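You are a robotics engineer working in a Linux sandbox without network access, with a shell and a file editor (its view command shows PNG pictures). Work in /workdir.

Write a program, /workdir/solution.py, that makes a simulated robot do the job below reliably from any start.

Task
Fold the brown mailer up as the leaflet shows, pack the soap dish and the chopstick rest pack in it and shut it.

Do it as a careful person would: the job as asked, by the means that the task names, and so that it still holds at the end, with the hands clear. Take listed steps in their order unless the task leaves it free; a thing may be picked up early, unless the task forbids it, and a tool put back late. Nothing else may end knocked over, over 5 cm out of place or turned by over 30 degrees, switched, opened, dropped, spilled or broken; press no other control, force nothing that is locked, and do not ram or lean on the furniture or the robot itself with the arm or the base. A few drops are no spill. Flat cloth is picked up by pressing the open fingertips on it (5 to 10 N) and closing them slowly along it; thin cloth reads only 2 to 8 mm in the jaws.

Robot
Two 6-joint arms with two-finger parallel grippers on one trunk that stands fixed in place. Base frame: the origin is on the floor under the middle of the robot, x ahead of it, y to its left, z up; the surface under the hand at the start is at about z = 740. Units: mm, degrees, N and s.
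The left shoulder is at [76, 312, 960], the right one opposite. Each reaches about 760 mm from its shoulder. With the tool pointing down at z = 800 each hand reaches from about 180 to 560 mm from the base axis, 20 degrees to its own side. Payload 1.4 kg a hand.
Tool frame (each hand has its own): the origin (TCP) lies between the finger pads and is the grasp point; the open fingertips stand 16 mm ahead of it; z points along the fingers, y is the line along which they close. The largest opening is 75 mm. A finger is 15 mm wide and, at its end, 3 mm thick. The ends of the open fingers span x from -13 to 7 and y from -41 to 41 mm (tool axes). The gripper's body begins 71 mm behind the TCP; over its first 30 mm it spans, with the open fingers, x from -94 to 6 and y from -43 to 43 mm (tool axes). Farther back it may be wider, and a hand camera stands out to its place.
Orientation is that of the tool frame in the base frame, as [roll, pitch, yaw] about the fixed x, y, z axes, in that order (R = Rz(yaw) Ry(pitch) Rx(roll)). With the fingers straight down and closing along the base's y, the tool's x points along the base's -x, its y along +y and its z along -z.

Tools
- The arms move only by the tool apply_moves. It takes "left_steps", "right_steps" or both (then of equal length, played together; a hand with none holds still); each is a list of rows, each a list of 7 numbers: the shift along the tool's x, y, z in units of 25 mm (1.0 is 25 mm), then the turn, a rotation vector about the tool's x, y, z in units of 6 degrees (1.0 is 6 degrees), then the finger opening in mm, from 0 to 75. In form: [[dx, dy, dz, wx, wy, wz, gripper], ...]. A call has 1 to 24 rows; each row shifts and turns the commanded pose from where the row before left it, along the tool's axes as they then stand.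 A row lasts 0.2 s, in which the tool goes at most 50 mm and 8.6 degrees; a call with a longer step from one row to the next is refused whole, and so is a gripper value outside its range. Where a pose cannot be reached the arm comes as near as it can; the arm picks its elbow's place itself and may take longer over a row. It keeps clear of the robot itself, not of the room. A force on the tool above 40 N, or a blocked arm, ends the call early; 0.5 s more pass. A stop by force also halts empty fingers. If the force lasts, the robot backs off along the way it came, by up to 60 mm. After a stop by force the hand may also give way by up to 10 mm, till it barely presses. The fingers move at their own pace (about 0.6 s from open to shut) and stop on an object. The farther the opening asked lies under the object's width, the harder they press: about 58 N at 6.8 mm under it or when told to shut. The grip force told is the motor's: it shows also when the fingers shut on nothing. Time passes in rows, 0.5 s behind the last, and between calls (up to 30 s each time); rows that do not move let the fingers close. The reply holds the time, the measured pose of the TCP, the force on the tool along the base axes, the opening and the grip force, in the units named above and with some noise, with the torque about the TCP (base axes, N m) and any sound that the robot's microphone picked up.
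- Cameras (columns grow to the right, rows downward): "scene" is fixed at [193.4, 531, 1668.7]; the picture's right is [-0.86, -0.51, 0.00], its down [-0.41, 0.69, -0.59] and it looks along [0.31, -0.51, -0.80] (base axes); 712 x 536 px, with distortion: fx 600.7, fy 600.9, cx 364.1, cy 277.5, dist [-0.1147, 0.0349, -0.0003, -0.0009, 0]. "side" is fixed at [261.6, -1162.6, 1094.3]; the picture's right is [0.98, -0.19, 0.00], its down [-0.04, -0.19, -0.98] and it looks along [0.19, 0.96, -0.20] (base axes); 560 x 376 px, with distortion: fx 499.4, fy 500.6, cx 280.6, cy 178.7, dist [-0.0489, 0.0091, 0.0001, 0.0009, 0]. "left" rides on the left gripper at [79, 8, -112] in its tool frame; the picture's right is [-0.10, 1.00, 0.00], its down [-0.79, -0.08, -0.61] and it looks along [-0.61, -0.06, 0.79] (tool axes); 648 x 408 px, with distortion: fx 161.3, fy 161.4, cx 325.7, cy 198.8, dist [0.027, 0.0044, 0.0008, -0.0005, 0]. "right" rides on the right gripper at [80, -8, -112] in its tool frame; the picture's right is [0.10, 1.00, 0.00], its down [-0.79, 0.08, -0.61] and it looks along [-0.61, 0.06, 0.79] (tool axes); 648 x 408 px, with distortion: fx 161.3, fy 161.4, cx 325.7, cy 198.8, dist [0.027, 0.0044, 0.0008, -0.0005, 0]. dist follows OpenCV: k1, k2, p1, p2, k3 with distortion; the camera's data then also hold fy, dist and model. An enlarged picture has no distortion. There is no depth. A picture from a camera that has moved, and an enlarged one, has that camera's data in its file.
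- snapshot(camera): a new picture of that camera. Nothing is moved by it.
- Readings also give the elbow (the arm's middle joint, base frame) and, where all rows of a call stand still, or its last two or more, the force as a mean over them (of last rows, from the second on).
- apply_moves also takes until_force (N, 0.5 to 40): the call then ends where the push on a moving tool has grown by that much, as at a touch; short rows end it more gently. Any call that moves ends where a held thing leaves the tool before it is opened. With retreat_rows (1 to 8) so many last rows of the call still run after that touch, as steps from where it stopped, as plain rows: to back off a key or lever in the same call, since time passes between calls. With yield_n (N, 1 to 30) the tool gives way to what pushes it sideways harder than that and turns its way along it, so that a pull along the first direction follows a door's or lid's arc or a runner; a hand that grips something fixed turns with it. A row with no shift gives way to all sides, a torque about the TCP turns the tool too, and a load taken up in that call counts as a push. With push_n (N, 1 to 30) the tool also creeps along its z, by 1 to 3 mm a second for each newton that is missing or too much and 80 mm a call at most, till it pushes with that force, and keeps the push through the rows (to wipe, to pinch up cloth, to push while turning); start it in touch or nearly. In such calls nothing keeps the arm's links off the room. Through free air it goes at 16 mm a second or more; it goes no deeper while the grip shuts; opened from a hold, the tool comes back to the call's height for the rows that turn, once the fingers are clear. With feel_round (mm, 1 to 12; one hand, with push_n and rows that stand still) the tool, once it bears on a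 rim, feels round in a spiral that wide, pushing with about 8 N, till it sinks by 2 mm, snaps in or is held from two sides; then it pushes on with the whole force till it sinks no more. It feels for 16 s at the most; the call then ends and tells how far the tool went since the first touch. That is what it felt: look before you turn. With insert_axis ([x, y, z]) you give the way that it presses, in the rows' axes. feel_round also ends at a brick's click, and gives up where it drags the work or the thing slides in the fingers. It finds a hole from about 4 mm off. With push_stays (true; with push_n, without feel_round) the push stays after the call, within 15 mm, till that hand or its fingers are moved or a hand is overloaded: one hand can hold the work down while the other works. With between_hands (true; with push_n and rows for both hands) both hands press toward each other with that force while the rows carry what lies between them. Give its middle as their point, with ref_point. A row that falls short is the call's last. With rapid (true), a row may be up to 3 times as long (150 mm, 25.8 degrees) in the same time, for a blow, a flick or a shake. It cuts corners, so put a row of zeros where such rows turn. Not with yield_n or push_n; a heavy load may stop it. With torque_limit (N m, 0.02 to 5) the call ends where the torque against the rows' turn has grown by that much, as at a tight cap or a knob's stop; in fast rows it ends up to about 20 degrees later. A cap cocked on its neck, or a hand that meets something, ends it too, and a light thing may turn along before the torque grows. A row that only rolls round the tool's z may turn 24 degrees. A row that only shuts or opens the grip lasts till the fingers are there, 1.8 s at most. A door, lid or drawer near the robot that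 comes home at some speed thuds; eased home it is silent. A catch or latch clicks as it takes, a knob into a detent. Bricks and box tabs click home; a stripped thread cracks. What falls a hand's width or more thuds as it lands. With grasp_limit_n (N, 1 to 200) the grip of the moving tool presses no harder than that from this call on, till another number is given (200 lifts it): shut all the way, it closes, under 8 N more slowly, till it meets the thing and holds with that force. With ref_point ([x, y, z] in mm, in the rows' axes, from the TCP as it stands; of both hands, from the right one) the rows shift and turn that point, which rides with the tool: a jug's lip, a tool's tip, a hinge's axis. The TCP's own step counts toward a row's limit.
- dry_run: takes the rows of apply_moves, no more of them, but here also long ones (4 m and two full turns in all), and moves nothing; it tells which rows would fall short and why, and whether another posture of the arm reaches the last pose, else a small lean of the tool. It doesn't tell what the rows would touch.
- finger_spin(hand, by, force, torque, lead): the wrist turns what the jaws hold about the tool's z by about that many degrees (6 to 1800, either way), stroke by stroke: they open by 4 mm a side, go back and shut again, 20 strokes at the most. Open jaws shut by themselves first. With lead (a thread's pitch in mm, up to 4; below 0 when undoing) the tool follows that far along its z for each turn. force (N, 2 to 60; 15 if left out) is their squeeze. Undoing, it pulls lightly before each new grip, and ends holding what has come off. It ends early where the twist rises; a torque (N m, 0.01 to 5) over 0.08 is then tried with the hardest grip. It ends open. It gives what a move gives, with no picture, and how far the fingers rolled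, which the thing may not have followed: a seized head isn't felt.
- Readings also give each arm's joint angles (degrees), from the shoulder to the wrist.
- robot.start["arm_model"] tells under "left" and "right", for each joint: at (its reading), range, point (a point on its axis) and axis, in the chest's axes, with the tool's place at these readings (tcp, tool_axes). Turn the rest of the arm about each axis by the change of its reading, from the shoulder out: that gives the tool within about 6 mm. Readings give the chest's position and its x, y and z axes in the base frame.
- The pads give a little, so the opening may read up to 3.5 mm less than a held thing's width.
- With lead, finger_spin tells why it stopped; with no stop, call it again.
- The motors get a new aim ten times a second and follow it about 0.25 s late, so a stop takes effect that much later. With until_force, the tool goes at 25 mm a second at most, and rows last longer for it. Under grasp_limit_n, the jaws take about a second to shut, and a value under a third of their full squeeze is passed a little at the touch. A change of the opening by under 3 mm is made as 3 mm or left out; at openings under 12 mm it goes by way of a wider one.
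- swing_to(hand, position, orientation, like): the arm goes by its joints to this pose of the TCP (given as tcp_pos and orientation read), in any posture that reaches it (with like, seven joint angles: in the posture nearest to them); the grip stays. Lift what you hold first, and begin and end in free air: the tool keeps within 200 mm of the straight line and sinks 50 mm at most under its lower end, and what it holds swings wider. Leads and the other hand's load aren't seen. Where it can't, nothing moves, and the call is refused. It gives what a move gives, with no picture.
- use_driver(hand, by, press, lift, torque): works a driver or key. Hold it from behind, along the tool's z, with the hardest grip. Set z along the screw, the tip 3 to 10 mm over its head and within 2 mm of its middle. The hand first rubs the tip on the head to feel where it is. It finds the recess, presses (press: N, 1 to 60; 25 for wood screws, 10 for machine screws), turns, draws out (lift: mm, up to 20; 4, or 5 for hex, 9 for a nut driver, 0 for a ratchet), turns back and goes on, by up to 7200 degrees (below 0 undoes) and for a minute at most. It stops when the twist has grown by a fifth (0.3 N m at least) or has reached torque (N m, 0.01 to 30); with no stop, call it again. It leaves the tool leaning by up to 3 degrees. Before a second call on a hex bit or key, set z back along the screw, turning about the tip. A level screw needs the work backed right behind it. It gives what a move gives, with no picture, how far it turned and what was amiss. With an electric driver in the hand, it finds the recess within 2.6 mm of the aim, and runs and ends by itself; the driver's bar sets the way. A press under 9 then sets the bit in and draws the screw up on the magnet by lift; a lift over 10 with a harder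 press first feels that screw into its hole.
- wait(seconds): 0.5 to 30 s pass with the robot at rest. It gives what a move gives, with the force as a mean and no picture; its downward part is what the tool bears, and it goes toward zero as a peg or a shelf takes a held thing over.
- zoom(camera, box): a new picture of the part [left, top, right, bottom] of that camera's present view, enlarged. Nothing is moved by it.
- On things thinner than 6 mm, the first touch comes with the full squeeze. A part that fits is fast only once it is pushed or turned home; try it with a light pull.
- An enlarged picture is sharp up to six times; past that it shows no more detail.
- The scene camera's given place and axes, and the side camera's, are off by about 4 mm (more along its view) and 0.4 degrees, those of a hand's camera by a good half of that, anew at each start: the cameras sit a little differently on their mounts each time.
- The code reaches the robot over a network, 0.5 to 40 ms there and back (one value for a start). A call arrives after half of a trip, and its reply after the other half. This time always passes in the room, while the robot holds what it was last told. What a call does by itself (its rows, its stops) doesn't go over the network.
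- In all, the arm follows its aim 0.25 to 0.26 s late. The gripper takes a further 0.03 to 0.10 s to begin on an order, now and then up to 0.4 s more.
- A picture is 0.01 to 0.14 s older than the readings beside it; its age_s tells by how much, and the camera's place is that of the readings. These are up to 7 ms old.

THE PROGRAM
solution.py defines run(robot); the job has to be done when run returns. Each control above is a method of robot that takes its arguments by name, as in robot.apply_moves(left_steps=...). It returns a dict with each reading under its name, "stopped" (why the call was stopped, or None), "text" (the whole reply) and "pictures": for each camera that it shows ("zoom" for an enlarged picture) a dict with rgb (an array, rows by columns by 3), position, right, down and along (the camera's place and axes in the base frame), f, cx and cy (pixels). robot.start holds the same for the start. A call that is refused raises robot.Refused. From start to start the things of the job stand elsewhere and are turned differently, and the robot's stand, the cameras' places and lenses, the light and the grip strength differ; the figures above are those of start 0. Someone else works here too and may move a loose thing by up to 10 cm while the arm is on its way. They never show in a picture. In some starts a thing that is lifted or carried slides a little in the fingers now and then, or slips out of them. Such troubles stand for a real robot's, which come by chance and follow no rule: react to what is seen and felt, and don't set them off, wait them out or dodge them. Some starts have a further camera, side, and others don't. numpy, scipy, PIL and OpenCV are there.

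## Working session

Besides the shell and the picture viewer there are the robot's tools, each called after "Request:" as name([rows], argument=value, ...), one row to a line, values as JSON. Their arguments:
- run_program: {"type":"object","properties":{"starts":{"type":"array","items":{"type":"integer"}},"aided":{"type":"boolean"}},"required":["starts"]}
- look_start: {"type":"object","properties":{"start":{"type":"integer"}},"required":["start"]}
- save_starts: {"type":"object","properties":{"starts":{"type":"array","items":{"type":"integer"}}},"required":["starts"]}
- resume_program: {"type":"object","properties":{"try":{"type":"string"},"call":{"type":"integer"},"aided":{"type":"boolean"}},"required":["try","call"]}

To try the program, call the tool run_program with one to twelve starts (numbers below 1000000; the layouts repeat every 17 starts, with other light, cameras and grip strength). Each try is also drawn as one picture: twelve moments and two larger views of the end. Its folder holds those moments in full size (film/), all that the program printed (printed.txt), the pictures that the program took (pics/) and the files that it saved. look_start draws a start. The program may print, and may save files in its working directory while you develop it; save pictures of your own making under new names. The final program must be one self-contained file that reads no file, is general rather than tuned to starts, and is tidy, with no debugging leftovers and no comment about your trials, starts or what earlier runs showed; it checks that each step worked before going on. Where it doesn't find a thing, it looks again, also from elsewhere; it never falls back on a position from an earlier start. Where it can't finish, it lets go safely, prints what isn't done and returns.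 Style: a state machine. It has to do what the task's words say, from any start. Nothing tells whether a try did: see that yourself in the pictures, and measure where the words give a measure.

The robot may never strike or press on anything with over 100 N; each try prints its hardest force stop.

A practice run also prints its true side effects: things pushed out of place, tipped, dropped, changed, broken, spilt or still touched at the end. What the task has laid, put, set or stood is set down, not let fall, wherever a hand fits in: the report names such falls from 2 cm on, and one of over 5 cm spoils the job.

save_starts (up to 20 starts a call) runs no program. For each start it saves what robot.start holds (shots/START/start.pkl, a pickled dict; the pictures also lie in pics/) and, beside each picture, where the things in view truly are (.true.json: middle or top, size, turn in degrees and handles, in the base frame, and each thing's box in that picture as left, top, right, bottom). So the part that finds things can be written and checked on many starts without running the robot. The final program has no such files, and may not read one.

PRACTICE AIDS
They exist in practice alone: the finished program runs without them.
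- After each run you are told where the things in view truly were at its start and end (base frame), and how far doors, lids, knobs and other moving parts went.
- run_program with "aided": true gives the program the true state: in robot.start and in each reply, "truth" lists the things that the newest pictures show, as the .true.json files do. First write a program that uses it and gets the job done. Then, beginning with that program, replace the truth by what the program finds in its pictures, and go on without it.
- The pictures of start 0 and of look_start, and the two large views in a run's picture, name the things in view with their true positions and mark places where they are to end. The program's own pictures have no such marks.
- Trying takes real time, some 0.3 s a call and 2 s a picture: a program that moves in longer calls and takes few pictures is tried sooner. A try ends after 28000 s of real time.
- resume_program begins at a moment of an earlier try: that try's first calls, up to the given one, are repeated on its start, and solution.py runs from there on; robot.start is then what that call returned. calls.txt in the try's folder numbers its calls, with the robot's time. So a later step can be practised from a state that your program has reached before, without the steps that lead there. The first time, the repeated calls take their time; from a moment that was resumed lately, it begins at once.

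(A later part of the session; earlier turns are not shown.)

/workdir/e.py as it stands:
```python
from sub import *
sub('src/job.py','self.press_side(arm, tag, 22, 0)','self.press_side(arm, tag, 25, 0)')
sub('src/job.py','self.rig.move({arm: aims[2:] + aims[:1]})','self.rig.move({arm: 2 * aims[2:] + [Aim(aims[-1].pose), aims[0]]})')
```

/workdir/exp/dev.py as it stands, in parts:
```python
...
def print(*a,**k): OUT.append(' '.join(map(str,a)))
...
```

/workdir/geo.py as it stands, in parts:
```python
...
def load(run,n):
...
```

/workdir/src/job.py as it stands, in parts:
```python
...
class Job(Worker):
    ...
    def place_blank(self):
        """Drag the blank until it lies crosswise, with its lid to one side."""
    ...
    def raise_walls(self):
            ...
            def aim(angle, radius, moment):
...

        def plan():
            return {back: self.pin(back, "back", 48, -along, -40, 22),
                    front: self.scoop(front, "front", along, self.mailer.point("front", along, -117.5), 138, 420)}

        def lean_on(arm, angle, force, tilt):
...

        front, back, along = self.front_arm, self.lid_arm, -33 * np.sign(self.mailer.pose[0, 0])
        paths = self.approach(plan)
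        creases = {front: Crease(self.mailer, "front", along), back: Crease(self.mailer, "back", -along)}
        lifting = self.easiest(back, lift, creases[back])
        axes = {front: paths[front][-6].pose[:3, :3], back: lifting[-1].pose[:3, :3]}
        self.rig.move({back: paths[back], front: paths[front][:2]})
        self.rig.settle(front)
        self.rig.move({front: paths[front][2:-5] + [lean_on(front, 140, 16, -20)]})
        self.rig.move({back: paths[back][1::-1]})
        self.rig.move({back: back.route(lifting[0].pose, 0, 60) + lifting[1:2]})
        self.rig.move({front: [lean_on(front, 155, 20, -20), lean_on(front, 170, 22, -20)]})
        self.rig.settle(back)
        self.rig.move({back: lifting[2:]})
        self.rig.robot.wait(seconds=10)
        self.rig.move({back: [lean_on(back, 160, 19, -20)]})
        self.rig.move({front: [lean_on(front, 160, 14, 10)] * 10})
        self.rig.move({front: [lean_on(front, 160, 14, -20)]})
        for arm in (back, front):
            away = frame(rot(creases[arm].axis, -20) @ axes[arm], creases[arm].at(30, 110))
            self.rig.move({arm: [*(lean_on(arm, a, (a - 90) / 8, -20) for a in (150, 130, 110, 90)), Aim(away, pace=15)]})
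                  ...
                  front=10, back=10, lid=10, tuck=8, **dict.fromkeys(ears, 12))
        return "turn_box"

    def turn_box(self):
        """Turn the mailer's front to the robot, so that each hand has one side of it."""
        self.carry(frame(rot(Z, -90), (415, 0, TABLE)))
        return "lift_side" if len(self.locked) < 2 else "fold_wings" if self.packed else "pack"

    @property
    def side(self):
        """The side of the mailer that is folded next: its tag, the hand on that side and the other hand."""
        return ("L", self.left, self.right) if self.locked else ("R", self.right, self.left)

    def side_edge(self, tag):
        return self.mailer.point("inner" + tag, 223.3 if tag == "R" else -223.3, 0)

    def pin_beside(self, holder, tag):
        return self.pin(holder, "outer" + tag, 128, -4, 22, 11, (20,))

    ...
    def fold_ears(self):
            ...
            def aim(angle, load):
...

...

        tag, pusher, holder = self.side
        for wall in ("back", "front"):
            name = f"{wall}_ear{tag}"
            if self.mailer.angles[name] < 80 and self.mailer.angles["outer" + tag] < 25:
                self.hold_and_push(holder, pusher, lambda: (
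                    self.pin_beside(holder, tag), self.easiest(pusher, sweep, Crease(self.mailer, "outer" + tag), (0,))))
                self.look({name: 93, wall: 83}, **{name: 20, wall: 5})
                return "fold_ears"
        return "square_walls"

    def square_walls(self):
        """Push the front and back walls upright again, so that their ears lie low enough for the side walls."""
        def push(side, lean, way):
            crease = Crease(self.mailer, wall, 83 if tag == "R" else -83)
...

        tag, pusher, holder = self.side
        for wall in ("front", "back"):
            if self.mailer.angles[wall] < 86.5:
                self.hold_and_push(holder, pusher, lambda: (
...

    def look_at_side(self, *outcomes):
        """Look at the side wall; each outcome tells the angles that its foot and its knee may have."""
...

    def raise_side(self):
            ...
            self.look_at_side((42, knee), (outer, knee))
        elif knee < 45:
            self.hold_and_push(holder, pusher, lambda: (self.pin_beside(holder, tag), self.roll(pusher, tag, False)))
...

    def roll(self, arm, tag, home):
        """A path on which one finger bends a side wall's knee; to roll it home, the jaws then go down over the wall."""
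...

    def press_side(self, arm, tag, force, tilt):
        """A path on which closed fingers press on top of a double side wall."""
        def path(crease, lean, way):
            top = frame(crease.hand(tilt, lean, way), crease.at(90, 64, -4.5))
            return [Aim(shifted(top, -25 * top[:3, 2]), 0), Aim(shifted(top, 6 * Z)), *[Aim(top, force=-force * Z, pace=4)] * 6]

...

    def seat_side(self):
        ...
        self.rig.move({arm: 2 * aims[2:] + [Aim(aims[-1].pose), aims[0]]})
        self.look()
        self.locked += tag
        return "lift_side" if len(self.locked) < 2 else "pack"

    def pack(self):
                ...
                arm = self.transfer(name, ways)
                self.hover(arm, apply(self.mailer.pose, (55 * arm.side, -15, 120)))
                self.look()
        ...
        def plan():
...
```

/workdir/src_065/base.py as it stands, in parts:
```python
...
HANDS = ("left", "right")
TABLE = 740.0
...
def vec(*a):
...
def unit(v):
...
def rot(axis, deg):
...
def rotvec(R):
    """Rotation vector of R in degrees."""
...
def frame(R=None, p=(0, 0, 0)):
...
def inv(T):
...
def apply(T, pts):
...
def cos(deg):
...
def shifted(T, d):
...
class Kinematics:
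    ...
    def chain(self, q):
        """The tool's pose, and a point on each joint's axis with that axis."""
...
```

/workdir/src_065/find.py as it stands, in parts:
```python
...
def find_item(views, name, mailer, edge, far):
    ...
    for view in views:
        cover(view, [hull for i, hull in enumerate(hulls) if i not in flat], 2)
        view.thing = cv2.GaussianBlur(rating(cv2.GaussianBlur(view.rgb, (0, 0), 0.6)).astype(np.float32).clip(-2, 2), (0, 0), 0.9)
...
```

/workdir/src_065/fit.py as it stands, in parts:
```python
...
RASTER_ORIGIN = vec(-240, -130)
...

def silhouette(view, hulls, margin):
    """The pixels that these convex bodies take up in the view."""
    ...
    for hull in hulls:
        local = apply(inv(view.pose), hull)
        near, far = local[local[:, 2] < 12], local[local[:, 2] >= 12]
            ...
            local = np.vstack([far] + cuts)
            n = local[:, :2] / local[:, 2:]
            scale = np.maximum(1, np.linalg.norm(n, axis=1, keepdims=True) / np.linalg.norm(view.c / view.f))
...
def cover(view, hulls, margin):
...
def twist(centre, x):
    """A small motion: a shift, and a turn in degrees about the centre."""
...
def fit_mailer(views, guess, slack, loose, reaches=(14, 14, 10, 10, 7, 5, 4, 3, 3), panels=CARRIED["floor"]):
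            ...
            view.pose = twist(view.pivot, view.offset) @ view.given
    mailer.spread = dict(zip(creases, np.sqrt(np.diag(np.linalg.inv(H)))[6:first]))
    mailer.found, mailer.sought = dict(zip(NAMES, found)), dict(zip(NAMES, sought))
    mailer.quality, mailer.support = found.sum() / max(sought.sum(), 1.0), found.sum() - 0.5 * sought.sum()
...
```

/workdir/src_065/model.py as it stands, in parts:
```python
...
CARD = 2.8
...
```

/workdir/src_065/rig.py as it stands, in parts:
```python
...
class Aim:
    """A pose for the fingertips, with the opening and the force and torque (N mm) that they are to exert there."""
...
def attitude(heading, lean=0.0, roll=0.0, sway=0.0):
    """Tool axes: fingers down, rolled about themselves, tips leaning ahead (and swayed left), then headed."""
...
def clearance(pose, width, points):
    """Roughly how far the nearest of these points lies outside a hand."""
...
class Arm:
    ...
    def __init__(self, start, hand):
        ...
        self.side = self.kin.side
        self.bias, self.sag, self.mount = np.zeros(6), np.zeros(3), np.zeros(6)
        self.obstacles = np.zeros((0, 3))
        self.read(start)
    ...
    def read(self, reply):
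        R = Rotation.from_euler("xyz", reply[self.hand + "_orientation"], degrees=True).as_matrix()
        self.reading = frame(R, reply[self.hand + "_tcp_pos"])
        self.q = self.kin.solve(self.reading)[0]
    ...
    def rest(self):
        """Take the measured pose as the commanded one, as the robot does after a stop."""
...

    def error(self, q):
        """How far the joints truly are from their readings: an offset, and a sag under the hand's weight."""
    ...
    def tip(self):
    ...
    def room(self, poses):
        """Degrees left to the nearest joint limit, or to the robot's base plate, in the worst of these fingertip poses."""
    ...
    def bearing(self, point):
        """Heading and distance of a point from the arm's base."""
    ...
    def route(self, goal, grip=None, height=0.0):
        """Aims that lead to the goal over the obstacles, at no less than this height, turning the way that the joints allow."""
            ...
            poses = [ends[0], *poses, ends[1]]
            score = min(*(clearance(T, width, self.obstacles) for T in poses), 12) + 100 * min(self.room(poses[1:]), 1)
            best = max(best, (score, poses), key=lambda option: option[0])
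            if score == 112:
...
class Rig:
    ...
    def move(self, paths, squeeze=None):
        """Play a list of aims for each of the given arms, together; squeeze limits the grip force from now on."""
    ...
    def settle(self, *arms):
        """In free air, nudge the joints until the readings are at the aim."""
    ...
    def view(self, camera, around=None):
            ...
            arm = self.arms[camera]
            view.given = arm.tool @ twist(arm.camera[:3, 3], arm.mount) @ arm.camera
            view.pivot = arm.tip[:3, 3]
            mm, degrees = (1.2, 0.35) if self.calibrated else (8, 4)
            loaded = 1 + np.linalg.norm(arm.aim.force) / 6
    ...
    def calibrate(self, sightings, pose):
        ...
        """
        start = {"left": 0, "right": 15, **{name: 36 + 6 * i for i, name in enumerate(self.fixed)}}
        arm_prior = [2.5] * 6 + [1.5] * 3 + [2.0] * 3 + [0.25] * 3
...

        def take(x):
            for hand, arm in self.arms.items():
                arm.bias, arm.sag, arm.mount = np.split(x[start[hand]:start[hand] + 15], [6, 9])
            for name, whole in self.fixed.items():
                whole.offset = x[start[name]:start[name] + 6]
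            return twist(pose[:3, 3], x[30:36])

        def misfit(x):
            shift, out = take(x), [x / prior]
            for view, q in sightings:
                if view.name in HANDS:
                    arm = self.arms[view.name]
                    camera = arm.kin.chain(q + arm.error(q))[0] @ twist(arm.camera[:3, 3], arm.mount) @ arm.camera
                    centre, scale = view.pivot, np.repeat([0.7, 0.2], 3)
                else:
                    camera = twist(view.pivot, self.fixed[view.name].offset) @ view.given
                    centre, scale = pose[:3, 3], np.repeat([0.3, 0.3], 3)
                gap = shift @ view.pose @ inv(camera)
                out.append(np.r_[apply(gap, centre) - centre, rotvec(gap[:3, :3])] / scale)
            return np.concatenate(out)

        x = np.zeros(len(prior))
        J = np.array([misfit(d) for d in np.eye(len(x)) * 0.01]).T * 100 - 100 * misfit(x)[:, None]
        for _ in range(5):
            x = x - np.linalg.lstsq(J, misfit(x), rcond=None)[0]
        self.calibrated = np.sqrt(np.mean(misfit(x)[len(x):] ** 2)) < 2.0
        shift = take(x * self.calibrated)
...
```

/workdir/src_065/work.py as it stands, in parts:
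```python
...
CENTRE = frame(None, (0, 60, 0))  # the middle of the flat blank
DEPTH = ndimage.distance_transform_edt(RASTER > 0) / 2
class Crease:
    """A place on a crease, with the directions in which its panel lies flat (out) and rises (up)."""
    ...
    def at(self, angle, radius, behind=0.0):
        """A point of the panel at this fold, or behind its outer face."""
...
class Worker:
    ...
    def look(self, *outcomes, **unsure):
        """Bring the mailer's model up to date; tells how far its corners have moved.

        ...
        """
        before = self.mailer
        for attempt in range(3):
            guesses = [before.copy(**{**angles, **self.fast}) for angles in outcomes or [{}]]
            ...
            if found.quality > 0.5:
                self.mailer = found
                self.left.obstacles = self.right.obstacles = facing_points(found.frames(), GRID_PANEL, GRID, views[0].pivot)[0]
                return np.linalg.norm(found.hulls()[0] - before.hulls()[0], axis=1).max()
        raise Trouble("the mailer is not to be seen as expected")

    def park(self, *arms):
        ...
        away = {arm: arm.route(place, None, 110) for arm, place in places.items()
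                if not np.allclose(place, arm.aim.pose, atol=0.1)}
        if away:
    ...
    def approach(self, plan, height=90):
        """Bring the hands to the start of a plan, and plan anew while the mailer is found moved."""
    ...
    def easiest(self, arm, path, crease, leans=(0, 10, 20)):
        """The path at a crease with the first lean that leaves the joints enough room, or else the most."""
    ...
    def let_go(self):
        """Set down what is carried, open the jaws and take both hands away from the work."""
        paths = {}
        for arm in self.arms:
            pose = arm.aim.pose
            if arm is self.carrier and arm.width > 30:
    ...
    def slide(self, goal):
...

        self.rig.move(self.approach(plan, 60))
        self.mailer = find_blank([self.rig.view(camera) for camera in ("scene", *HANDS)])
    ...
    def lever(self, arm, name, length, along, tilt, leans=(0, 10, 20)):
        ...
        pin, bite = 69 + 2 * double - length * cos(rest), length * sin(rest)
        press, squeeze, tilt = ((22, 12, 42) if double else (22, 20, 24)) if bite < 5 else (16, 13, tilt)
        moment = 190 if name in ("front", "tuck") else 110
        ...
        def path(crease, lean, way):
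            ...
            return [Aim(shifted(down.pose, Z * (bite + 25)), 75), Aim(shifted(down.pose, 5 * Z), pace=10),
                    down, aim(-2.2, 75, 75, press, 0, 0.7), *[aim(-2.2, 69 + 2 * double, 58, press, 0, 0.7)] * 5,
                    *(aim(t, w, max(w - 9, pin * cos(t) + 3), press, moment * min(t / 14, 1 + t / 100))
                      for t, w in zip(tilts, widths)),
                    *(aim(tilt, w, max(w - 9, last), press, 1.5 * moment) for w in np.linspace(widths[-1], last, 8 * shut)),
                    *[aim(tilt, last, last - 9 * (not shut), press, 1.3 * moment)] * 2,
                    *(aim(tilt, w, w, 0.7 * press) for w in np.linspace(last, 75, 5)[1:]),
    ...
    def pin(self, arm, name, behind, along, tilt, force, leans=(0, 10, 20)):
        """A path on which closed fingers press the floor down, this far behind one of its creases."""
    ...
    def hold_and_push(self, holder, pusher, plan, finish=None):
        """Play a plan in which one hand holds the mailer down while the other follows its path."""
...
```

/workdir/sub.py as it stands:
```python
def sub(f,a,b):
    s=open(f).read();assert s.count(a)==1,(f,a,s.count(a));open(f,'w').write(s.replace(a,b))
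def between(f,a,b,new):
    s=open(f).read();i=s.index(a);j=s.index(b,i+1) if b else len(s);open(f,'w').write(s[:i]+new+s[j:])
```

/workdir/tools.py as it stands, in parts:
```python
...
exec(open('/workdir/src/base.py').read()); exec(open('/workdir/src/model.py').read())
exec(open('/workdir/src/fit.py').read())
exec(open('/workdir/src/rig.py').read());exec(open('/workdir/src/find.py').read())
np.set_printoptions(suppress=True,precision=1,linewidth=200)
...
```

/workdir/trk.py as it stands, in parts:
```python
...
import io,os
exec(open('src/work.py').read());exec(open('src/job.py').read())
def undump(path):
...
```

```bash
cd /workdir && cat exp/all.py; grep -n "^CARD" src/model.py; python3 - <<'E'
import pickle
L=pickle.load(open('runs/067_start14/log.pkl','rb'))
for n,nm,k,r in L:
    if n in(201,318): print([round(x[6]) for x in k.get('right_steps',k.get('left_steps'))],r['right_orientation'],r['left_orientation'])
E
TRACE=lever:7 STEPS=1 python3 mk.py all 067_start14 190
```

```text
def main(robot):
    job,state=restore(robot) if 'STATE' in globals() else (Job(robot),'survey')
    play(job,FROM or state,UNTIL)
4:CARD = 2.8
[75, 75, 75, 75, 75, 75, 75, 75, 75, 75, 58, 58, 58, 58, 58, 60, 60, 60, 59, 59, 58, 58, 58, 69] [-156.1, 3.9, -173.0] [176.9, 15.9, 144.1]
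[75, 75, 75, 75, 75, 75, 75, 75, 58, 58, 58, 58, 58, 60, 60, 60, 59, 59, 59, 58, 58, 57, 56, 56] [-174.5, 18.3, -139.7] [129.1, 14.0, 166.8]
```

Request:
resume_program(try="067_start14", call=190, aided=true)

```text
start 14: the program ran to its end; ended at 186 s after 37 calls; force stops 0; side effects: none; picture: runs/068_start14/film.png
truly, at the start (base frame, mm): brown mailer middle [383.0, 3.0, 741.0], turned -116.0 degrees; soap dish middle [619.0, 224.0, 749.0], turned -59.0 degrees; brown mailer inside top [387.0, 1.0, 743.0], turned -116.0 degrees; chopstick rest pack middle [557.0, -310.0, 748.0], turned -20.0 degrees; brown mailer left front ear middle [358.0, 149.0, 741.0], turned to -0.0 degrees (shut 90.0, open 0.0); brown mailer right inner wall middle [298.0, -172.0, 741.0], turned to 0.0 degrees (shut 90.0, open 0.0); brown mailer left inner wall middle [468.0, 178.0, 741.0], turned to 0.0 degrees (shut 90.0, open 0.0); brown mailer right wall top middle [312.0, -143.0, 741.0], turned to 0.0 degrees (shut 90.0, open 0.0); brown mailer left wall top middle [454.0, 148.0, 741.0], turned to 0.0 degrees (shut 90.0, open 0.0); brown mailer left outer wall middle [439.0, 118.0, 741.0], turned to -0.0 degrees (shut 90.0, open 0.0); brown mailer right back ear middle [408.0, -143.0, 741.0], turned to 0.0 degrees (shut 90.0, open 0.0); brown mailer right outer wall middle [327.0, -113.0, 741.0], turned to -0.0 degrees (shut 90.0, open 0.0)
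truly, at the end (base frame, mm): brown mailer middle [409.0, 46.0, 742.0], turned -176.0 degrees; soap dish middle [390.0, 469.0, 749.0], turned 1.0 degrees; brown mailer inside top [409.0, 42.0, 743.0], turned -176.0 degrees; chopstick rest pack middle [409.0, -455.0, 748.0], turned 2.0 degrees; brown mailer tuck flap middle [429.0, -209.0, 746.0], turned to 10.4 degrees (shut 90.0, open 0.0); brown mailer lid middle [423.0, -127.0, 742.0], turned to -0.0 degrees (shut 90.0, open 0.0); brown mailer left lid wing middle [531.0, -120.0, 742.0], turned to 0.1 degrees (shut 90.0, open 0.0); brown mailer right lid wing middle [314.0, -137.0, 742.0], turned to 0.1 degrees (shut 90.0, open 0.0); brown mailer back wall middle [416.0, -42.0, 742.0], turned to -0.0 degrees (shut 90.0, open 0.0); brown mailer left back ear middle [536.0, -31.0, 742.0], turned to 0.1 degrees (shut 90.0, open 0.0); brown mailer right back ear middle [296.0, -50.0, 742.0], turned to 0.0 degrees (shut 90.0, open 0.0); brown mailer left outer wall middle [537.0, 56.0, 742.0], turned to 0.0 degrees (shut 90.0, open 0.0); brown mailer right outer wall middle [281.0, 36.0, 742.0], turned to 0.0 degrees (shut 90.0, open 0.0); brown mailer left wall top middle [570.0, 58.0, 742.0], turned to 0.0 degrees (shut 90.0, open 0.0); brown mailer right wall top middle [248.0, 33.0, 742.0], turned to 0.0 degrees (shut 90.0, open 0.0); brown mailer left inner wall middle [603.0, 61.0, 742.0], turned to 0.0 degrees (shut 90.0, open 0.0)
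truly, parts that move: brown mailer left front ear turns from 90 (shut) to 0 (open) degrees: -0 at the start, -0 to -0 on the way, 0 at the end; brown mailer right inner wall turns from 90 (shut) to 0 (open) degrees: 0 at the start, 0 to 0 on the way, 0 at the end; brown mailer left inner wall turns from 90 (shut) to 0 (open) degrees: 0 at the start, 0 to 0 on the way, 0 at the end; brown mailer right wall top turns from 90 (shut) to 0 (open) degrees: 0 at the start, 0 to 0 on the way, 0 at the end; brown mailer left wall top turns from 90 (shut) to 0 (open) degrees: 0 at the start, 0 to 0 on the way, 0 at the end; brown mailer left outer wall turns from 90 (shut) to 0 (open) degrees: -0 at the start, -0 to -0 on the way, 0 at the end; brown mailer right back ear turns from 90 (shut) to 0 (open) degrees: 0 at the start, 0 to 0 on the way, 0 at the end; brown mailer right outer wall turns from 90 (shut) to 0 (open) degrees: -0 at the start, -0 to -0 on the way, 0 at the end
real 34 ==lift_edges 227
```

```bash
cd /workdir && ./p; ./lt.py 068 196 230
```

```text
## 068_start14
==lift_edges 190 [196] q.88.88.88 409,47,-175 BAD pose[391.8 40.1]-176
 211 e[1 -2 -4][-2 -1 16]w60 tuck=32
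 214 e[1 -6 -2][1 -1 14]w69 tuck=10
[227] q.89.89.89 409,46,-176 BAD pose[391.9 38.9]-176
==lift_edges 227
197 r3 [2 253 6] F[0 0 1] w75 g0
200 r1 [2 252 6] F[0 -1 0] w75 g0
201 r1 [2 252 7] F[2 0 1] w75 g0
202 r1 [-1 252 7] F[-2 -0 -0] w75 g0
203 r7 [-1 253 1] F[-1 -0 13] w75 g0
206 r7 [-0 252 -1] F[-2 3 18] w64 g17
209 r7 [-1 248 15] F[2 1 16] w60 g3
212 r3 [-1 251 18] F[-1 1 14] w69 g0
215 r7 [-2 255 22] F[-2 -1 8] w75 g0
218 r7 [1 243 37] F[-3 -2 0] w75 g0
221 r3 [-0 240 89] F[4 0 -1] w75 g0
```

```bash
cd /workdir && cat > t19.py <<'E'
import pickle,sys,glob,re
for d in sorted(glob.glob(f'runs/{sys.argv[1]}*')):
    L=pickle.load(open(d+'/log.pkl','rb'));S=re.findall(r'==(\w+) (\d+)',open(d+'/out.txt').read())+[('',9999)]
    for (s,a),(_,b) in zip(S,S[1:]):
        if s!='roll_side': continue
        o=[]
        for n,nm,k,r in L:
            if nm=='apply_moves' and int(a)<n<=min(int(b),int(a)+75):
                hs=[h for h in('left','right') if h+'_steps' in k]
                if len(hs)==1 and 0<r[hs[0]+'_grip_width']-3<12:
                    h=hs[0];o.append(f"{k[h+'_steps'][-1][6]:.1f}>{r[h+'_grip_width']:.1f}g{r[h+'_grasp_force']:.0f}"+'!'*r['text'].count('click'))
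                elif 'click' in r['text']: o.append(f'{n}'+'!'*r['text'].count('click'))
        print(d[9:],a,*o)
E
python3 t19.py 067;python3 t19.py 061
```

```text
start14 518 0.0>8.5g36 8.9>8.9g29 12.9>12.8g0 0.0>8.5g51 9.2>9.3g3 13.3>13.4g0 0.0>8.5g51!! 8.7>9.3g7
start14 636 0.0>8.4g52 8.8>10.1g6 14.1>14.1g0 0.0>8.4g51 9.1>9.3g3 13.3>13.3g0 0.0>8.5g51 8.7>8.8g28 12.8>12.8g0 0.0>8.5g51 8.9>9.3g3 13.3>13.4g0 674!! 0.0>8.5g51
start14 686 0.0>8.5g51 8.9>9.3g2 13.3>13.4g0 0.0>8.5g51 9.2>9.3g2 13.3>13.4g0 0.0>8.5g52 8.7>9.6g0 13.6>13.6g0 0.0>8.5g50 8.9>8.5g51 12.5>12.5g0 0.0>8.5g51 8.9>9.3g3 13.3>13.4g0 0.0>8.5g51 9.2>9.3g2 13.3>13.4g0 0.0>8.5g51 8.7>8.5g51 12.5>12.5g0 0.0>8.5g51 8.9>9.3g2 13.3>13.4g0 0.0>8.5g51 8.9>9.5g4 13.5>13.5g0 0.0>8.5g51 9.2>9.3g2 13.3>13.4g0 0.0>8.5g52 8.7>9.3g7 13.3>13.3g0
start15 411 0.0>8.6g36 9.0>10.1g5 14.1>14.3g0 0.0>8.3g51 9.0>9.4g3 13.4>13.5g0 0.0>8.6g51 8.8>9.4g6 13.4>13.3g0 0.0>8.6g51 9.0>9.4g2 13.4>13.5g0 449!! 0.0>8.6g51 9.0>9.4g2
start15 552 0.0>8.6g37 9.0>10.1g5 14.1>14.3g0 0.0>8.3g51 9.0>9.4g2 13.4>13.5g0 0.0>8.6g51 8.8>8.6g51 12.6>12.5g0 0.0>8.6g51 9.0>9.4g3 13.4>13.5g0 591!! 0.0>8.6g51 9.0>9.6g3
start3 706 0.0>8.6g58 9.0>9.4g3 13.4>13.3g0 0.0>8.6g58 9.3>9.4g2 13.4>13.3g0 0.0>8.6g58 8.8>9.4g5 13.4>13.3g0 0.0>8.6g58!! 9.0>9.4g3
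start3 828 0.0>8.2g57 8.6>9.4g4 13.4>13.3g0 0.0>8.6g58!! 9.3>9.4g3
start9 414 0.0>8.5g39 8.9>8.6g24 12.6>12.7g0 0.0>8.4g57 9.1>9.4g3 13.4>13.3g0 0.0>8.4g57 8.6>8.6g24 12.6>12.7g0 0.0>8.4g56 8.8>10.4g4 14.4>14.4g0 0.0>8.4g57 8.8>9.4g15 13.4>13.0g0 0.0>8.5g57 9.2>9.4g3 13.4>13.4g0 0.0>8.4g57 8.6>10.1g13 14.1>12.7g0 0.0>8.4g57 8.8>8.8g30 12.8>12.8g0 481!! 0.0>8.4g57 8.8>8.5g57
start9 584 0.0>8.3g57 8.7>9.0g33 13.0>13.0g0 0.0>8.4g58 9.1>9.4g3 13.4>13.4g0 0.0>8.4g58!! 8.6>9.5g3
start0 378 0.0>8.2g58 8.6>9.2g1!!
start0 488 0.0>8.2g58 8.6>9.2g7!!
start15 413 0.0>8.6g41 9.0>9.6g2 13.6>13.5g0 0.0>8.6g51!! 9.3>9.6g2
start15 530 0.0>8.3g52 8.7>9.6g3!!
```

```bash
cd /workdir && for s in 9 15; do sed -n '/==roll_side/,/==\(lift_side\|pack\)/p' runs/067_start$s/out.txt | cut -c1-130 | sed 's/box [-0-9,]* //'; done
```

```text
==roll_side 414
[443] q.86.75 beR=90 feR=90 innerR=109 outerR=90 topR=69 BAD beR:84/90 kneeR:148/179
[471] q.83.75 back=90 innerR=100 topR=79 BAD beR:83/90 kneeR:147/179
[476] q.85  BAD beR:84/90 feR:85/90 kneeR:147/179
   ! 481 heard: click, click
==seat_side 486
[502] q.85 innerR=95 topR=84 
==lift_side 502
==roll_side 584
   ! 599 heard: click, click
==seat_side 602
[608] q.81 beL=90 feL=90 innerL=98 outerL=90 topL=82 
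[618] q.79 innerL=86 topL=93 
==pack 618
==roll_side 411
[439] q.87.71 back=90 beR=90 feR=90 innerR=100 outerR=90 topR=79 BAD beR:98/90 feR:84/90 kneeR:147/179
   ! 449 heard: click, click
==seat_side 454
[460] q.83 innerR=98 topR=81 
[470] q.85 innerR=95 topR=84 
==lift_side 470
==roll_side 552
[581] q.79.71 beL=90 feL=90 innerL=100 outerL=90 topL=80 BAD beL:99/90 feL:83/90 kneeL:147/179
   ! 591 heard: click, click
==seat_side 596
[602] q.85 innerL=98 topL=81 
[610] q.87 innerL=86 topL=93 
==pack 610
```

```bash
cd /workdir && cat t6.py; python3 t6.py 067_start3:902 067_start3:915
```

```text
from trk import *
import sys
ims=[];L=[]
for a in sys.argv[1:]:
  run,N=a.split(':')
  for n,views,m,(name,edge),P,t,_ in tracks(run,'finds'):
    if n!=int(N): continue
    V=views();raw=[v.rgb.copy() for v in V];FOUND.clear();Q=find_item(V,name,m,*(edge if isinstance(edge,tuple) else (edge,edge+460)))
    for v,r in zip(V,raw):
        c=v.project(np.array(t['centre'],float));loc=apply(inv(v.pose),t['centre'])
        if loc[2]<10 or not(0<c[0]<v.size[0] and 0<c[1]<v.size[1]): continue
        h=int(np.clip(110*v.f[0]/loc[2],30,200))
        def crop(im): return cv2.resize(cv2.getRectSubPix(im,(2*h,2*h),tuple(map(float,c))),(170,170),interpolation=cv2.INTER_CUBIC)
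        th=np.dstack([v.thing*60+125,v.thing*60+125,v.covered*255]).astype(np.uint8)
        ims+=[crop(r),crop(th)];L+=[f'{N}{v.name}','']
sheet(ims,8,labels=L)
```

View /workdir/pics/m.png

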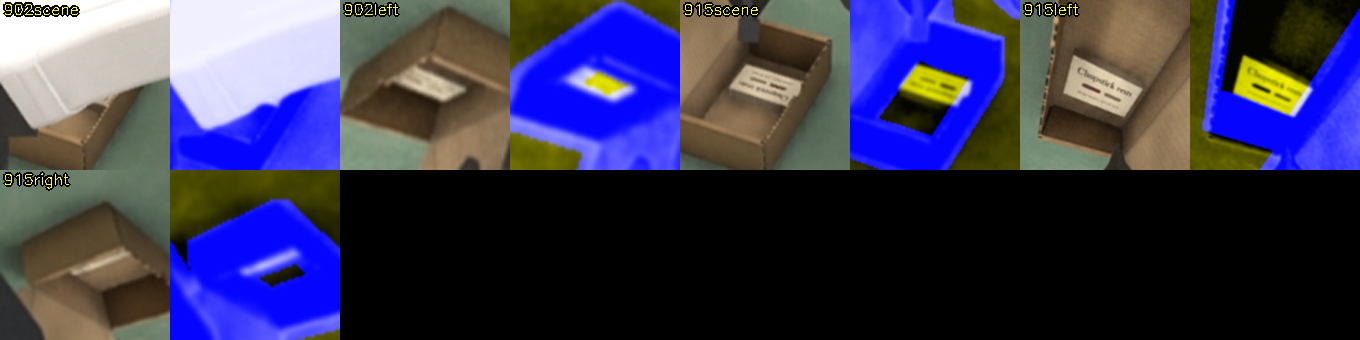

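```bash
cd /workdir && cat > t20.py <<'E'
from trk import *
job,_,_=undump('runs/067_start3/cp957.pkl');a=job.right
print(a.aim.pose[:3,3],a.room([a.aim.pose]))
R=a.route(frame(attitude(35,15),(300,-400,930)),None,110)
print([(x.pose[:3,3].round().tolist(),round(a.room([x.pose])),round(clearance(x.pose,0,a.obstacles))) for x in R][:5])
job,_,_=undump('runs/067_start2/cp94.pkl')
def ap(plan,h):
    P=plan()
    for a,p in P.items(): print(a.hand,[(x.pose[:2,3].round().tolist(),round(a.room([x.pose]))) for x in p[::4]+p[-1:]],a.bearing(p[0].pose[:3,3]),job.far,job.edge)
    raise SystemExit
job.approach=ap;job.place_blank()
E
python3 t20.py
```

```text
[453.8  53.8 870. ] 9.31591976045905
[([454.0, 54.0, 940.0], -8, 11), ([441.0, 16.0, 940.0], 9, 19), ([428.0, -22.0, 940.0], 18, 27), ([415.0, -60.0, 940.0], 24, 33), ([403.0, -97.0, 940.0], 28, 39)]
left [([390.0, 205.0], 35), ([381.0, 199.0], 28), ([360.0, 175.0], 21), ([338.0, 135.0], 14), ([329.0, 108.0], 25), ([329.0, 108.0], 25)] (np.float64(-16.042323362221897), 343.4606163157937) 676.0 200.0
right [([242.0, -79.0], 19), ([280.0, -105.0], 15), ([360.0, -145.0], 31), ([439.0, -169.0], 17), ([477.0, -175.0], -2), ([477.0, -175.0], -2)] (np.float64(50.47101122345549), 286.84207422056176) 676.0 200.0
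```

```bash
cd /workdir && cp -r src src_067 && python3 - <<'E'
from sub import *
R='src/rig.py';W='src/work.py';J='src/job.py';F='src/fit.py';D='src/find.py'
sub(R,'''        self.bias, self.sag, self.mount = np.zeros(6), np.zeros(3), np.zeros(6)
''','''        self.bias, self.gain, self.mount, self.footing = np.zeros((4, 6))
        self.stand, self.foot = np.eye(4), apply(self.kin.chest, self.kin.base)
''')
sub(R,'self.reading = frame(R, reply','self.reading = self.stand @ frame(R, reply')
between(R,'    def error(self, q):','    @property','''    def correct(self, shift=(0, 0, 0)):
        """Take the arm to stand where the calibration found it, and further off by this shift."""
        stand = shifted(twist(self.foot, self.footing), shift)
        change, self.stand = stand @ inv(self.stand), stand
        self.kin.chest, self.reading, self.command, self.aim.pose = change @ [self.kin.chest, self.reading, self.command, self.aim.pose]

    def error(self, q):
        """How far the joints truly are from their readings."""
        return self.bias + self.gain * (q - MIDDLE) / 100

    def eye(self, q):
        """The true pose of the hand's camera at these readings."""
        return self.kin.chain(q + self.error(q))[0] @ twist(self.camera[:3, 3], self.mount) @ self.camera

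''')
sub(R,'PLATE = ','MIDDLE = vec(30, 40, 100, 50, 90, 0)                  # the joints\' readings in the middle of the work\nPLATE = ')
sub(R,'''            view.given = arm.tool @ twist(arm.camera[:3, 3], arm.mount) @ arm.camera
            view.pivot = arm.tip[:3, 3]
''','''            view.given, view.pivot = arm.eye(arm.q), arm.tip[:3, 3]
''')
sub(R,'''            score = min(*(clearance(T, width, self.obstacles) for T in poses), 12) + 100 * min(self.room(poses[1:]), 1)
''','''            room = self.room(poses[int(level <= self.aim.pose[2, 3]):])
            score = min(*(clearance(T, width, self.obstacles) for T in poses), 12) + 100 * min(room, 1)
''')
between(R,'        start = {"left": 0','        x = np.zeros(len(prior))','''        def take(x):
            parts = iter(x.reshape(-1, 6))
            for arm in self.arms.values():
                arm.bias, arm.gain, arm.mount, arm.footing = itertools.islice(parts, 4)
                arm.correct()
            for whole in self.fixed.values():
                whole.offset = next(parts)
            return twist(pose[:3, 3], next(parts))

        def misfit(x):
            shift, out = take(x), [x / prior]
            for view, q in sightings:
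                if view.name in HANDS:
                    camera, centre, scale = self.arms[view.name].eye(q), view.pivot, (0.5, 0.15)
                else:
                    camera, centre, scale = twist(view.pivot, self.fixed[view.name].offset) @ view.given, pose[:3, 3], (0.3, 0.2)
                gap = shift @ view.pose @ inv(camera)
                out.append(np.r_[apply(gap, centre) - centre, rotvec(gap[:3, :3])] / np.repeat(scale, 3))
            return np.concatenate(out)

        arm_prior = [2.5] * 6 + [0.5] * 6 + [2, 2, 2, 0.25, 0.25, 0.25] + [15, 4, 4, 0.3, 0.3, 0.01]
        prior = np.array(arm_prior * 2 + [4, 4, 4, 0.4, 0.4, 0.4] * len(self.fixed) + [30, 30, 1, 0.01, 0.01, 10])
''')
sub(R,'** 2)) < 2.0','** 2)) < 2.5')
sub(F,'''    mailer.spread = dict(zip(creases, np.sqrt(np.diag(np.linalg.inv(H)))[6:first]))
''','''    mailer.offsets = {view.name: view.offset for view in views}
''')
sub(F,'''def silhouette(view, hulls, margin):''','''def beyond(hull, z):
    """The part of a convex body that lies past this value of z."""
    near, far = hull[hull[:, 2] < z], hull[hull[:, 2] >= z]
    return np.vstack([far, *(a + (b - a) * (z - a[2]) / (b[2] - a[2]) for a in near for b in far)])


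def silhouette(view, hulls, margin):''')
between(F,'        local = apply(inv(view.pose), hull)','            n = local[:, :2]','''        local = beyond(apply(inv(view.pose), hull), 12)
        if len(local):
''')
sub(D,'cover(view, [hull for i, hull in enumerate(hulls) if i not in flat], 2)','cover(view, [beyond(hull, TABLE + size[2] + 4) for hull in hulls], 1)')
sub(W,'''        before = self.mailer
        for attempt''','''        before, free = self.mailer, [arm for arm in self.arms if not arm.aim.force.any()]
        for arm in free:
            arm.correct()
        for attempt''')
sub(W,'''                self.mailer = found
''','''                self.mailer = found
                for arm in free:
                    arm.correct(found.offsets[arm.hand][:3])
''')
sub(W,'Bring the mailer\'s model up to date;','Bring the mailer\'s model and the hands\' places up to date;')
sub(W,"if not np.allclose(place, arm.aim.pose, atol=0.1)}","if np.linalg.norm(place - arm.aim.pose) > 8}")
between(W,'''            paths = {}
            for arm in self.arms:
                toward''','''        self.rig.move(self.approach(plan, 60))''','''            strokes = ({arm: stroke(arm, poses[:count], turn) for arm in self.arms} for count in (13, 10, 7, 4))
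            return max(strokes, key=lambda paths: min(3, *(arm.room([aim.pose for aim in paths[arm]]) for arm in paths)))

''')
sub(W,'''        def plan():
            start = self.mailer.pose @ CENTRE
''','''        def stroke(arm, poses, turn):
            def path(lean):
                first, *rest = (frame(attitude(heading, lean), point) for point in points)
                return [Aim(shifted(first, 40 * Z), 0), Aim(first, pace=10), Aim(first, force=-5 * Z),
                        *(Aim(pose, force=3.5 * unit(step) - 5 * Z) for pose, step in zip(rest, np.diff(points, axis=0))),
                        Aim(rest[-1]), Aim(shifted(rest[-1], 60 * Z))]

            toward = poses[0][:3, :3].T @ rot(Z, -turn / 2) @ (-arm.side * Y)
            spots = [radius * toward + Z * (CARD + 1) for radius in range(160, 40, -5)]
            spots = [p for p in spots if DEPTH[tuple(((apply(CENTRE, p)[:2] - RASTER_ORIGIN) * 2).astype(int)[::-1])] > 14]
            points = max(([apply(T, spot) for T in poses] for spot in spots), key=lambda line: min(225, *(p[0] for p in line)))
            heading, distance = max(map(arm.bearing, points), key=lambda bearing: bearing[1])
            return max(map(path, (np.clip((distance - 440) / 4, 10, 35), 20, 10, 0, -10, -20)),
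                       key=lambda aims: min(arm.room([aim.pose for aim in aims]), 10))

        def plan():
            start = self.mailer.pose @ CENTRE
''')
# lever
sub(W,'((22, 12, 42) if double else (22, 20, 24)) if bite < 5 else (16, 13, tilt)','(22, 13, 42 if double else 28) if bite < 5 else (16, 13, tilt)')
sub(W,'69 + 2 * double, 58, press, 0, 0.7)] * 5','69 + 2 * double, 59, press, 0, 0.7)] * 4')
sub(W,'max(w - 9, pin * cos(t) + 3)','max(w - 12 - min(t / 6, 4) * (bite < 5), pin * cos(t) + 3)')
sub(W,'max(w - 9, last)','max(w - 12, last)')
sub(W,'last - 9 * (not shut)','last - (12 + 4 * (bite < 5)) * (not shut)')
# raise_walls
between(J,'        self.rig.move({front: paths[front][2:-5]','        self.rig.settle(back)','''        self.rig.move({front: [*paths[front][2:-5], lean_on(front, 140, 11, -20), lean_on(front, 155, 20, -20),
                               *[lean_on(front, 170, 22, -20)] * 4]})
        self.rig.move({front: [Aim(front.tip, force=-19 * Z)]})
        self.rig.move({back: paths[back][1::-1]})
        self.rig.move({back: back.route(lifting[0].pose, 0, 60) + lifting[1:2]})
''')
# walls, roll, seat
sub(J,'''    def pin_beside(self, holder, tag):
        return self.pin(holder, "outer" + tag, 128, -4, 22, 11, (20,))''','''    def pin_beside(self, holder, tag, force=11):
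        return self.pin(holder, "outer" + tag, 128, -4, 22, force, (20,))''')
between(J,'''        for wall in ("front", "back"):
            if self.mailer.angles[wall] < 86.5''','    def look_at_side','''        for wall in ("front", "back") * 2:
            if self.mailer.angles[wall] < 86.5 and self.mailer.angles["outer" + tag] < 25:
                self.hold_and_push(holder, pusher, lambda: (
                    self.pin_beside(holder, tag, 20), self.easiest(pusher, push, Crease(self.mailer, "outer" + tag), (12,))))
                self.look({wall: 89}, **{wall: 4})
        return "raise_side"

''')
E
grep -n "spread" src/*.py exp/dev.py | grep -v "def spread\|arm.spread"; grep -n "self.fast\b" src/job.py
```

```text
256:        if "outer" + tag in self.fast:
263:        self.fast.update({name + tag: 90.0 for name in ("outer", "top", "inner", "front_ear", "back_ear")})
```

```bash
cd /workdir && ./lt.py 067_start14 673 678 | cut -c1-150; python3 - <<'E'
from sub import *
J='src/job.py'
between(J,'''        tag, pusher, holder = self.side
        if "outer" + tag in self.fast:''','    def press_side','''        tag, pusher, holder = self.side
        self.hold_and_push(holder, pusher, lambda: (self.pin_beside(holder, tag), self.roll(pusher, tag, True)), squeeze)
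        return "seat_side" if self.side_stands() else "raise_side"

    def side_stands(self):
        """Look whether the rolled side wall stays up; once its tabs have clicked, its creases count as fast."""
        tag = self.side[0]
        if "click" in self.rig.heard:
            self.fast.update({name + tag: 90.0 for name in ("outer", "top", "inner", "front_ear", "back_ear")})
        self.look_at_side((90, 180), (50, 102))
        return self.mailer.angles["outer" + tag] > 75

''')
sub(J,'''        self.look()
        self.locked += tag
''','''        if not self.side_stands() or "outer" + tag not in self.fast:
            return "raise_side"
        self.locked, self.rig.heard = self.locked + tag, ""
''')
sub(J,'elif knee < 45:','elif knee < 45 and outer < 75:')
sub(J,'crease.at(90, 64, -4.5)','crease.at(90, 64, -5.5)')
E
python3 t5.py 067_start3:890-960 2>&1 | tail -22 | cut -c1-100
```

```text
899 soap [-21.  11.   2.] 0.9 0.0 | 902 chop None 0.61 0.53 | 906 chop [ 2. 13. 10.] 0.88 0.62 | 910Traceback (most recent call last):
  File "/workdir/./lt.py", line 11, in <module>
    a.read(r)
    ~~~~~~^^^
  File "<string>", line 68, in read
AttributeError: 'Arm' object has no attribute 'stand'. Did you mean: 'hand'?
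```

```bash
cd /workdir && ./lg.py 067_start14 674 678 | cut -c1-170; python3 t5.py 067_start3:900-936 2>&1 | sed 's/  */ /g'; for s in 9 15; do python3 t5.py 067_start$s:640-800 2>&1 | sed 's/  */ /g;s/\. / /g'; done
```

```text
674 l24 [426  98  18] F[-0 -0  0] w38 g0 r0 [428   1  16] F[ 0 -1 13] w0 g37
675 l5 [431  86   9] F[-2  0  0] w38 g0 r0 [428   1  16] F[-2 -1 12] w0 g37
676 l6 [433 103  10] F[ 1 -1 -0] w8 g51 r0 [428   1  16] F[-1 -1 12] w0 g37
677 l10 [432 103   9] F[-2  0 -0] w18 g0 r0 [434   7  25] F[1 0 1] w0 g0
678 l7 [410 105  67] F[ 1 -0 -0] w38 g0 r7 [405 -22  68] F[ 3  0 -0] w0 g0
902 chop None 0.61 0.53 | 906 chop [ 2. 13. 10.] 0.88 0.62 | 910 chop [ 4. 13. 7.] 0.85 0.53 | 920 chop None 0.56 0.47 | 925 chop None 0.46 0.45 | 930 chop [-11. 14. 1.] 0.87 0.65 | 935 chop None 0.62 0.47 | 067_start3 1 0.8 0.8 0.46
067_start9 6 0.93 0.96 0.47
688 soap [1 4 2.] 0.98 0.54 | 067_start15 5 0.9 0.94 0.22
```

```bash
cd /workdir && ./at.py 067_start3 2 0.6 902 914
```

```text
(no output)
```

View /workdir/pics/m.png

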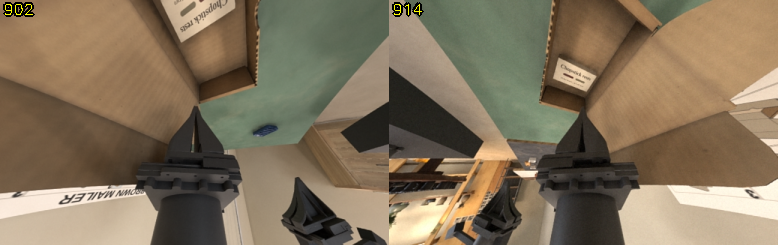

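```bash
cd /workdir && sed -i 's/(55 \* arm.side, -15, 120)/(88 * arm.side, -15, 120)/' src/job.py && sed -i "s/^pickle.dump(out.*//" t13.py && python3 t13.py 2>&1 | cut -c5-90 | tail -6; cat exp/dr.py | head -20; for f in dr dr2 dr3; do python3 mk.py $f && python3 dry.py 2>&1 | tail -2 | cut -c1-200; done
```

```text
/061_start0 14 [444.0, 57.0, 741.0] -72.0 [445.3  56.7 740.1] -71.8
/061_start15 14 [308.0, -14.0, 741.0] -83.0 [309.8 -13.7 740. ] -83.0
/061_start3 13 [331.0, 100.0, 741.0] -117.0 [337.2  98.7 739.9] -117.2
/067_start14 13 [383.0, 3.0, 741.0] -116.0 [382.8   1.6 739.7] -116.2
/067_start2 14 [379.0, 149.0, 741.0] 112.0 [380.5 150.  739.9] 111.6
/067_start9 14 [455.0, 39.0, 741.0] 38.0 [455.9  37.2 740.3] 38.5
def main(robot):
    job=Job(robot);job.survey();job.mailer=Mailer(frame(rot(Z,-90),(415,0,740)),dict(front=80,back=88,lid=-20,tuck=25,front_earR=98,back_earR=98,outerR=0,front_earL=-20,back_earL=-30,innerR=25));play(job,FROM,UNTIL)
dry done 0 s
dry done 0 s
panel(4.2, 'h8', 'wingR', 'right') hold_and_push:1320<square_walls:1543
dry done 709 s
```

```bash
cd /workdir && python3 mk.py all
```

```text
(no output)
```

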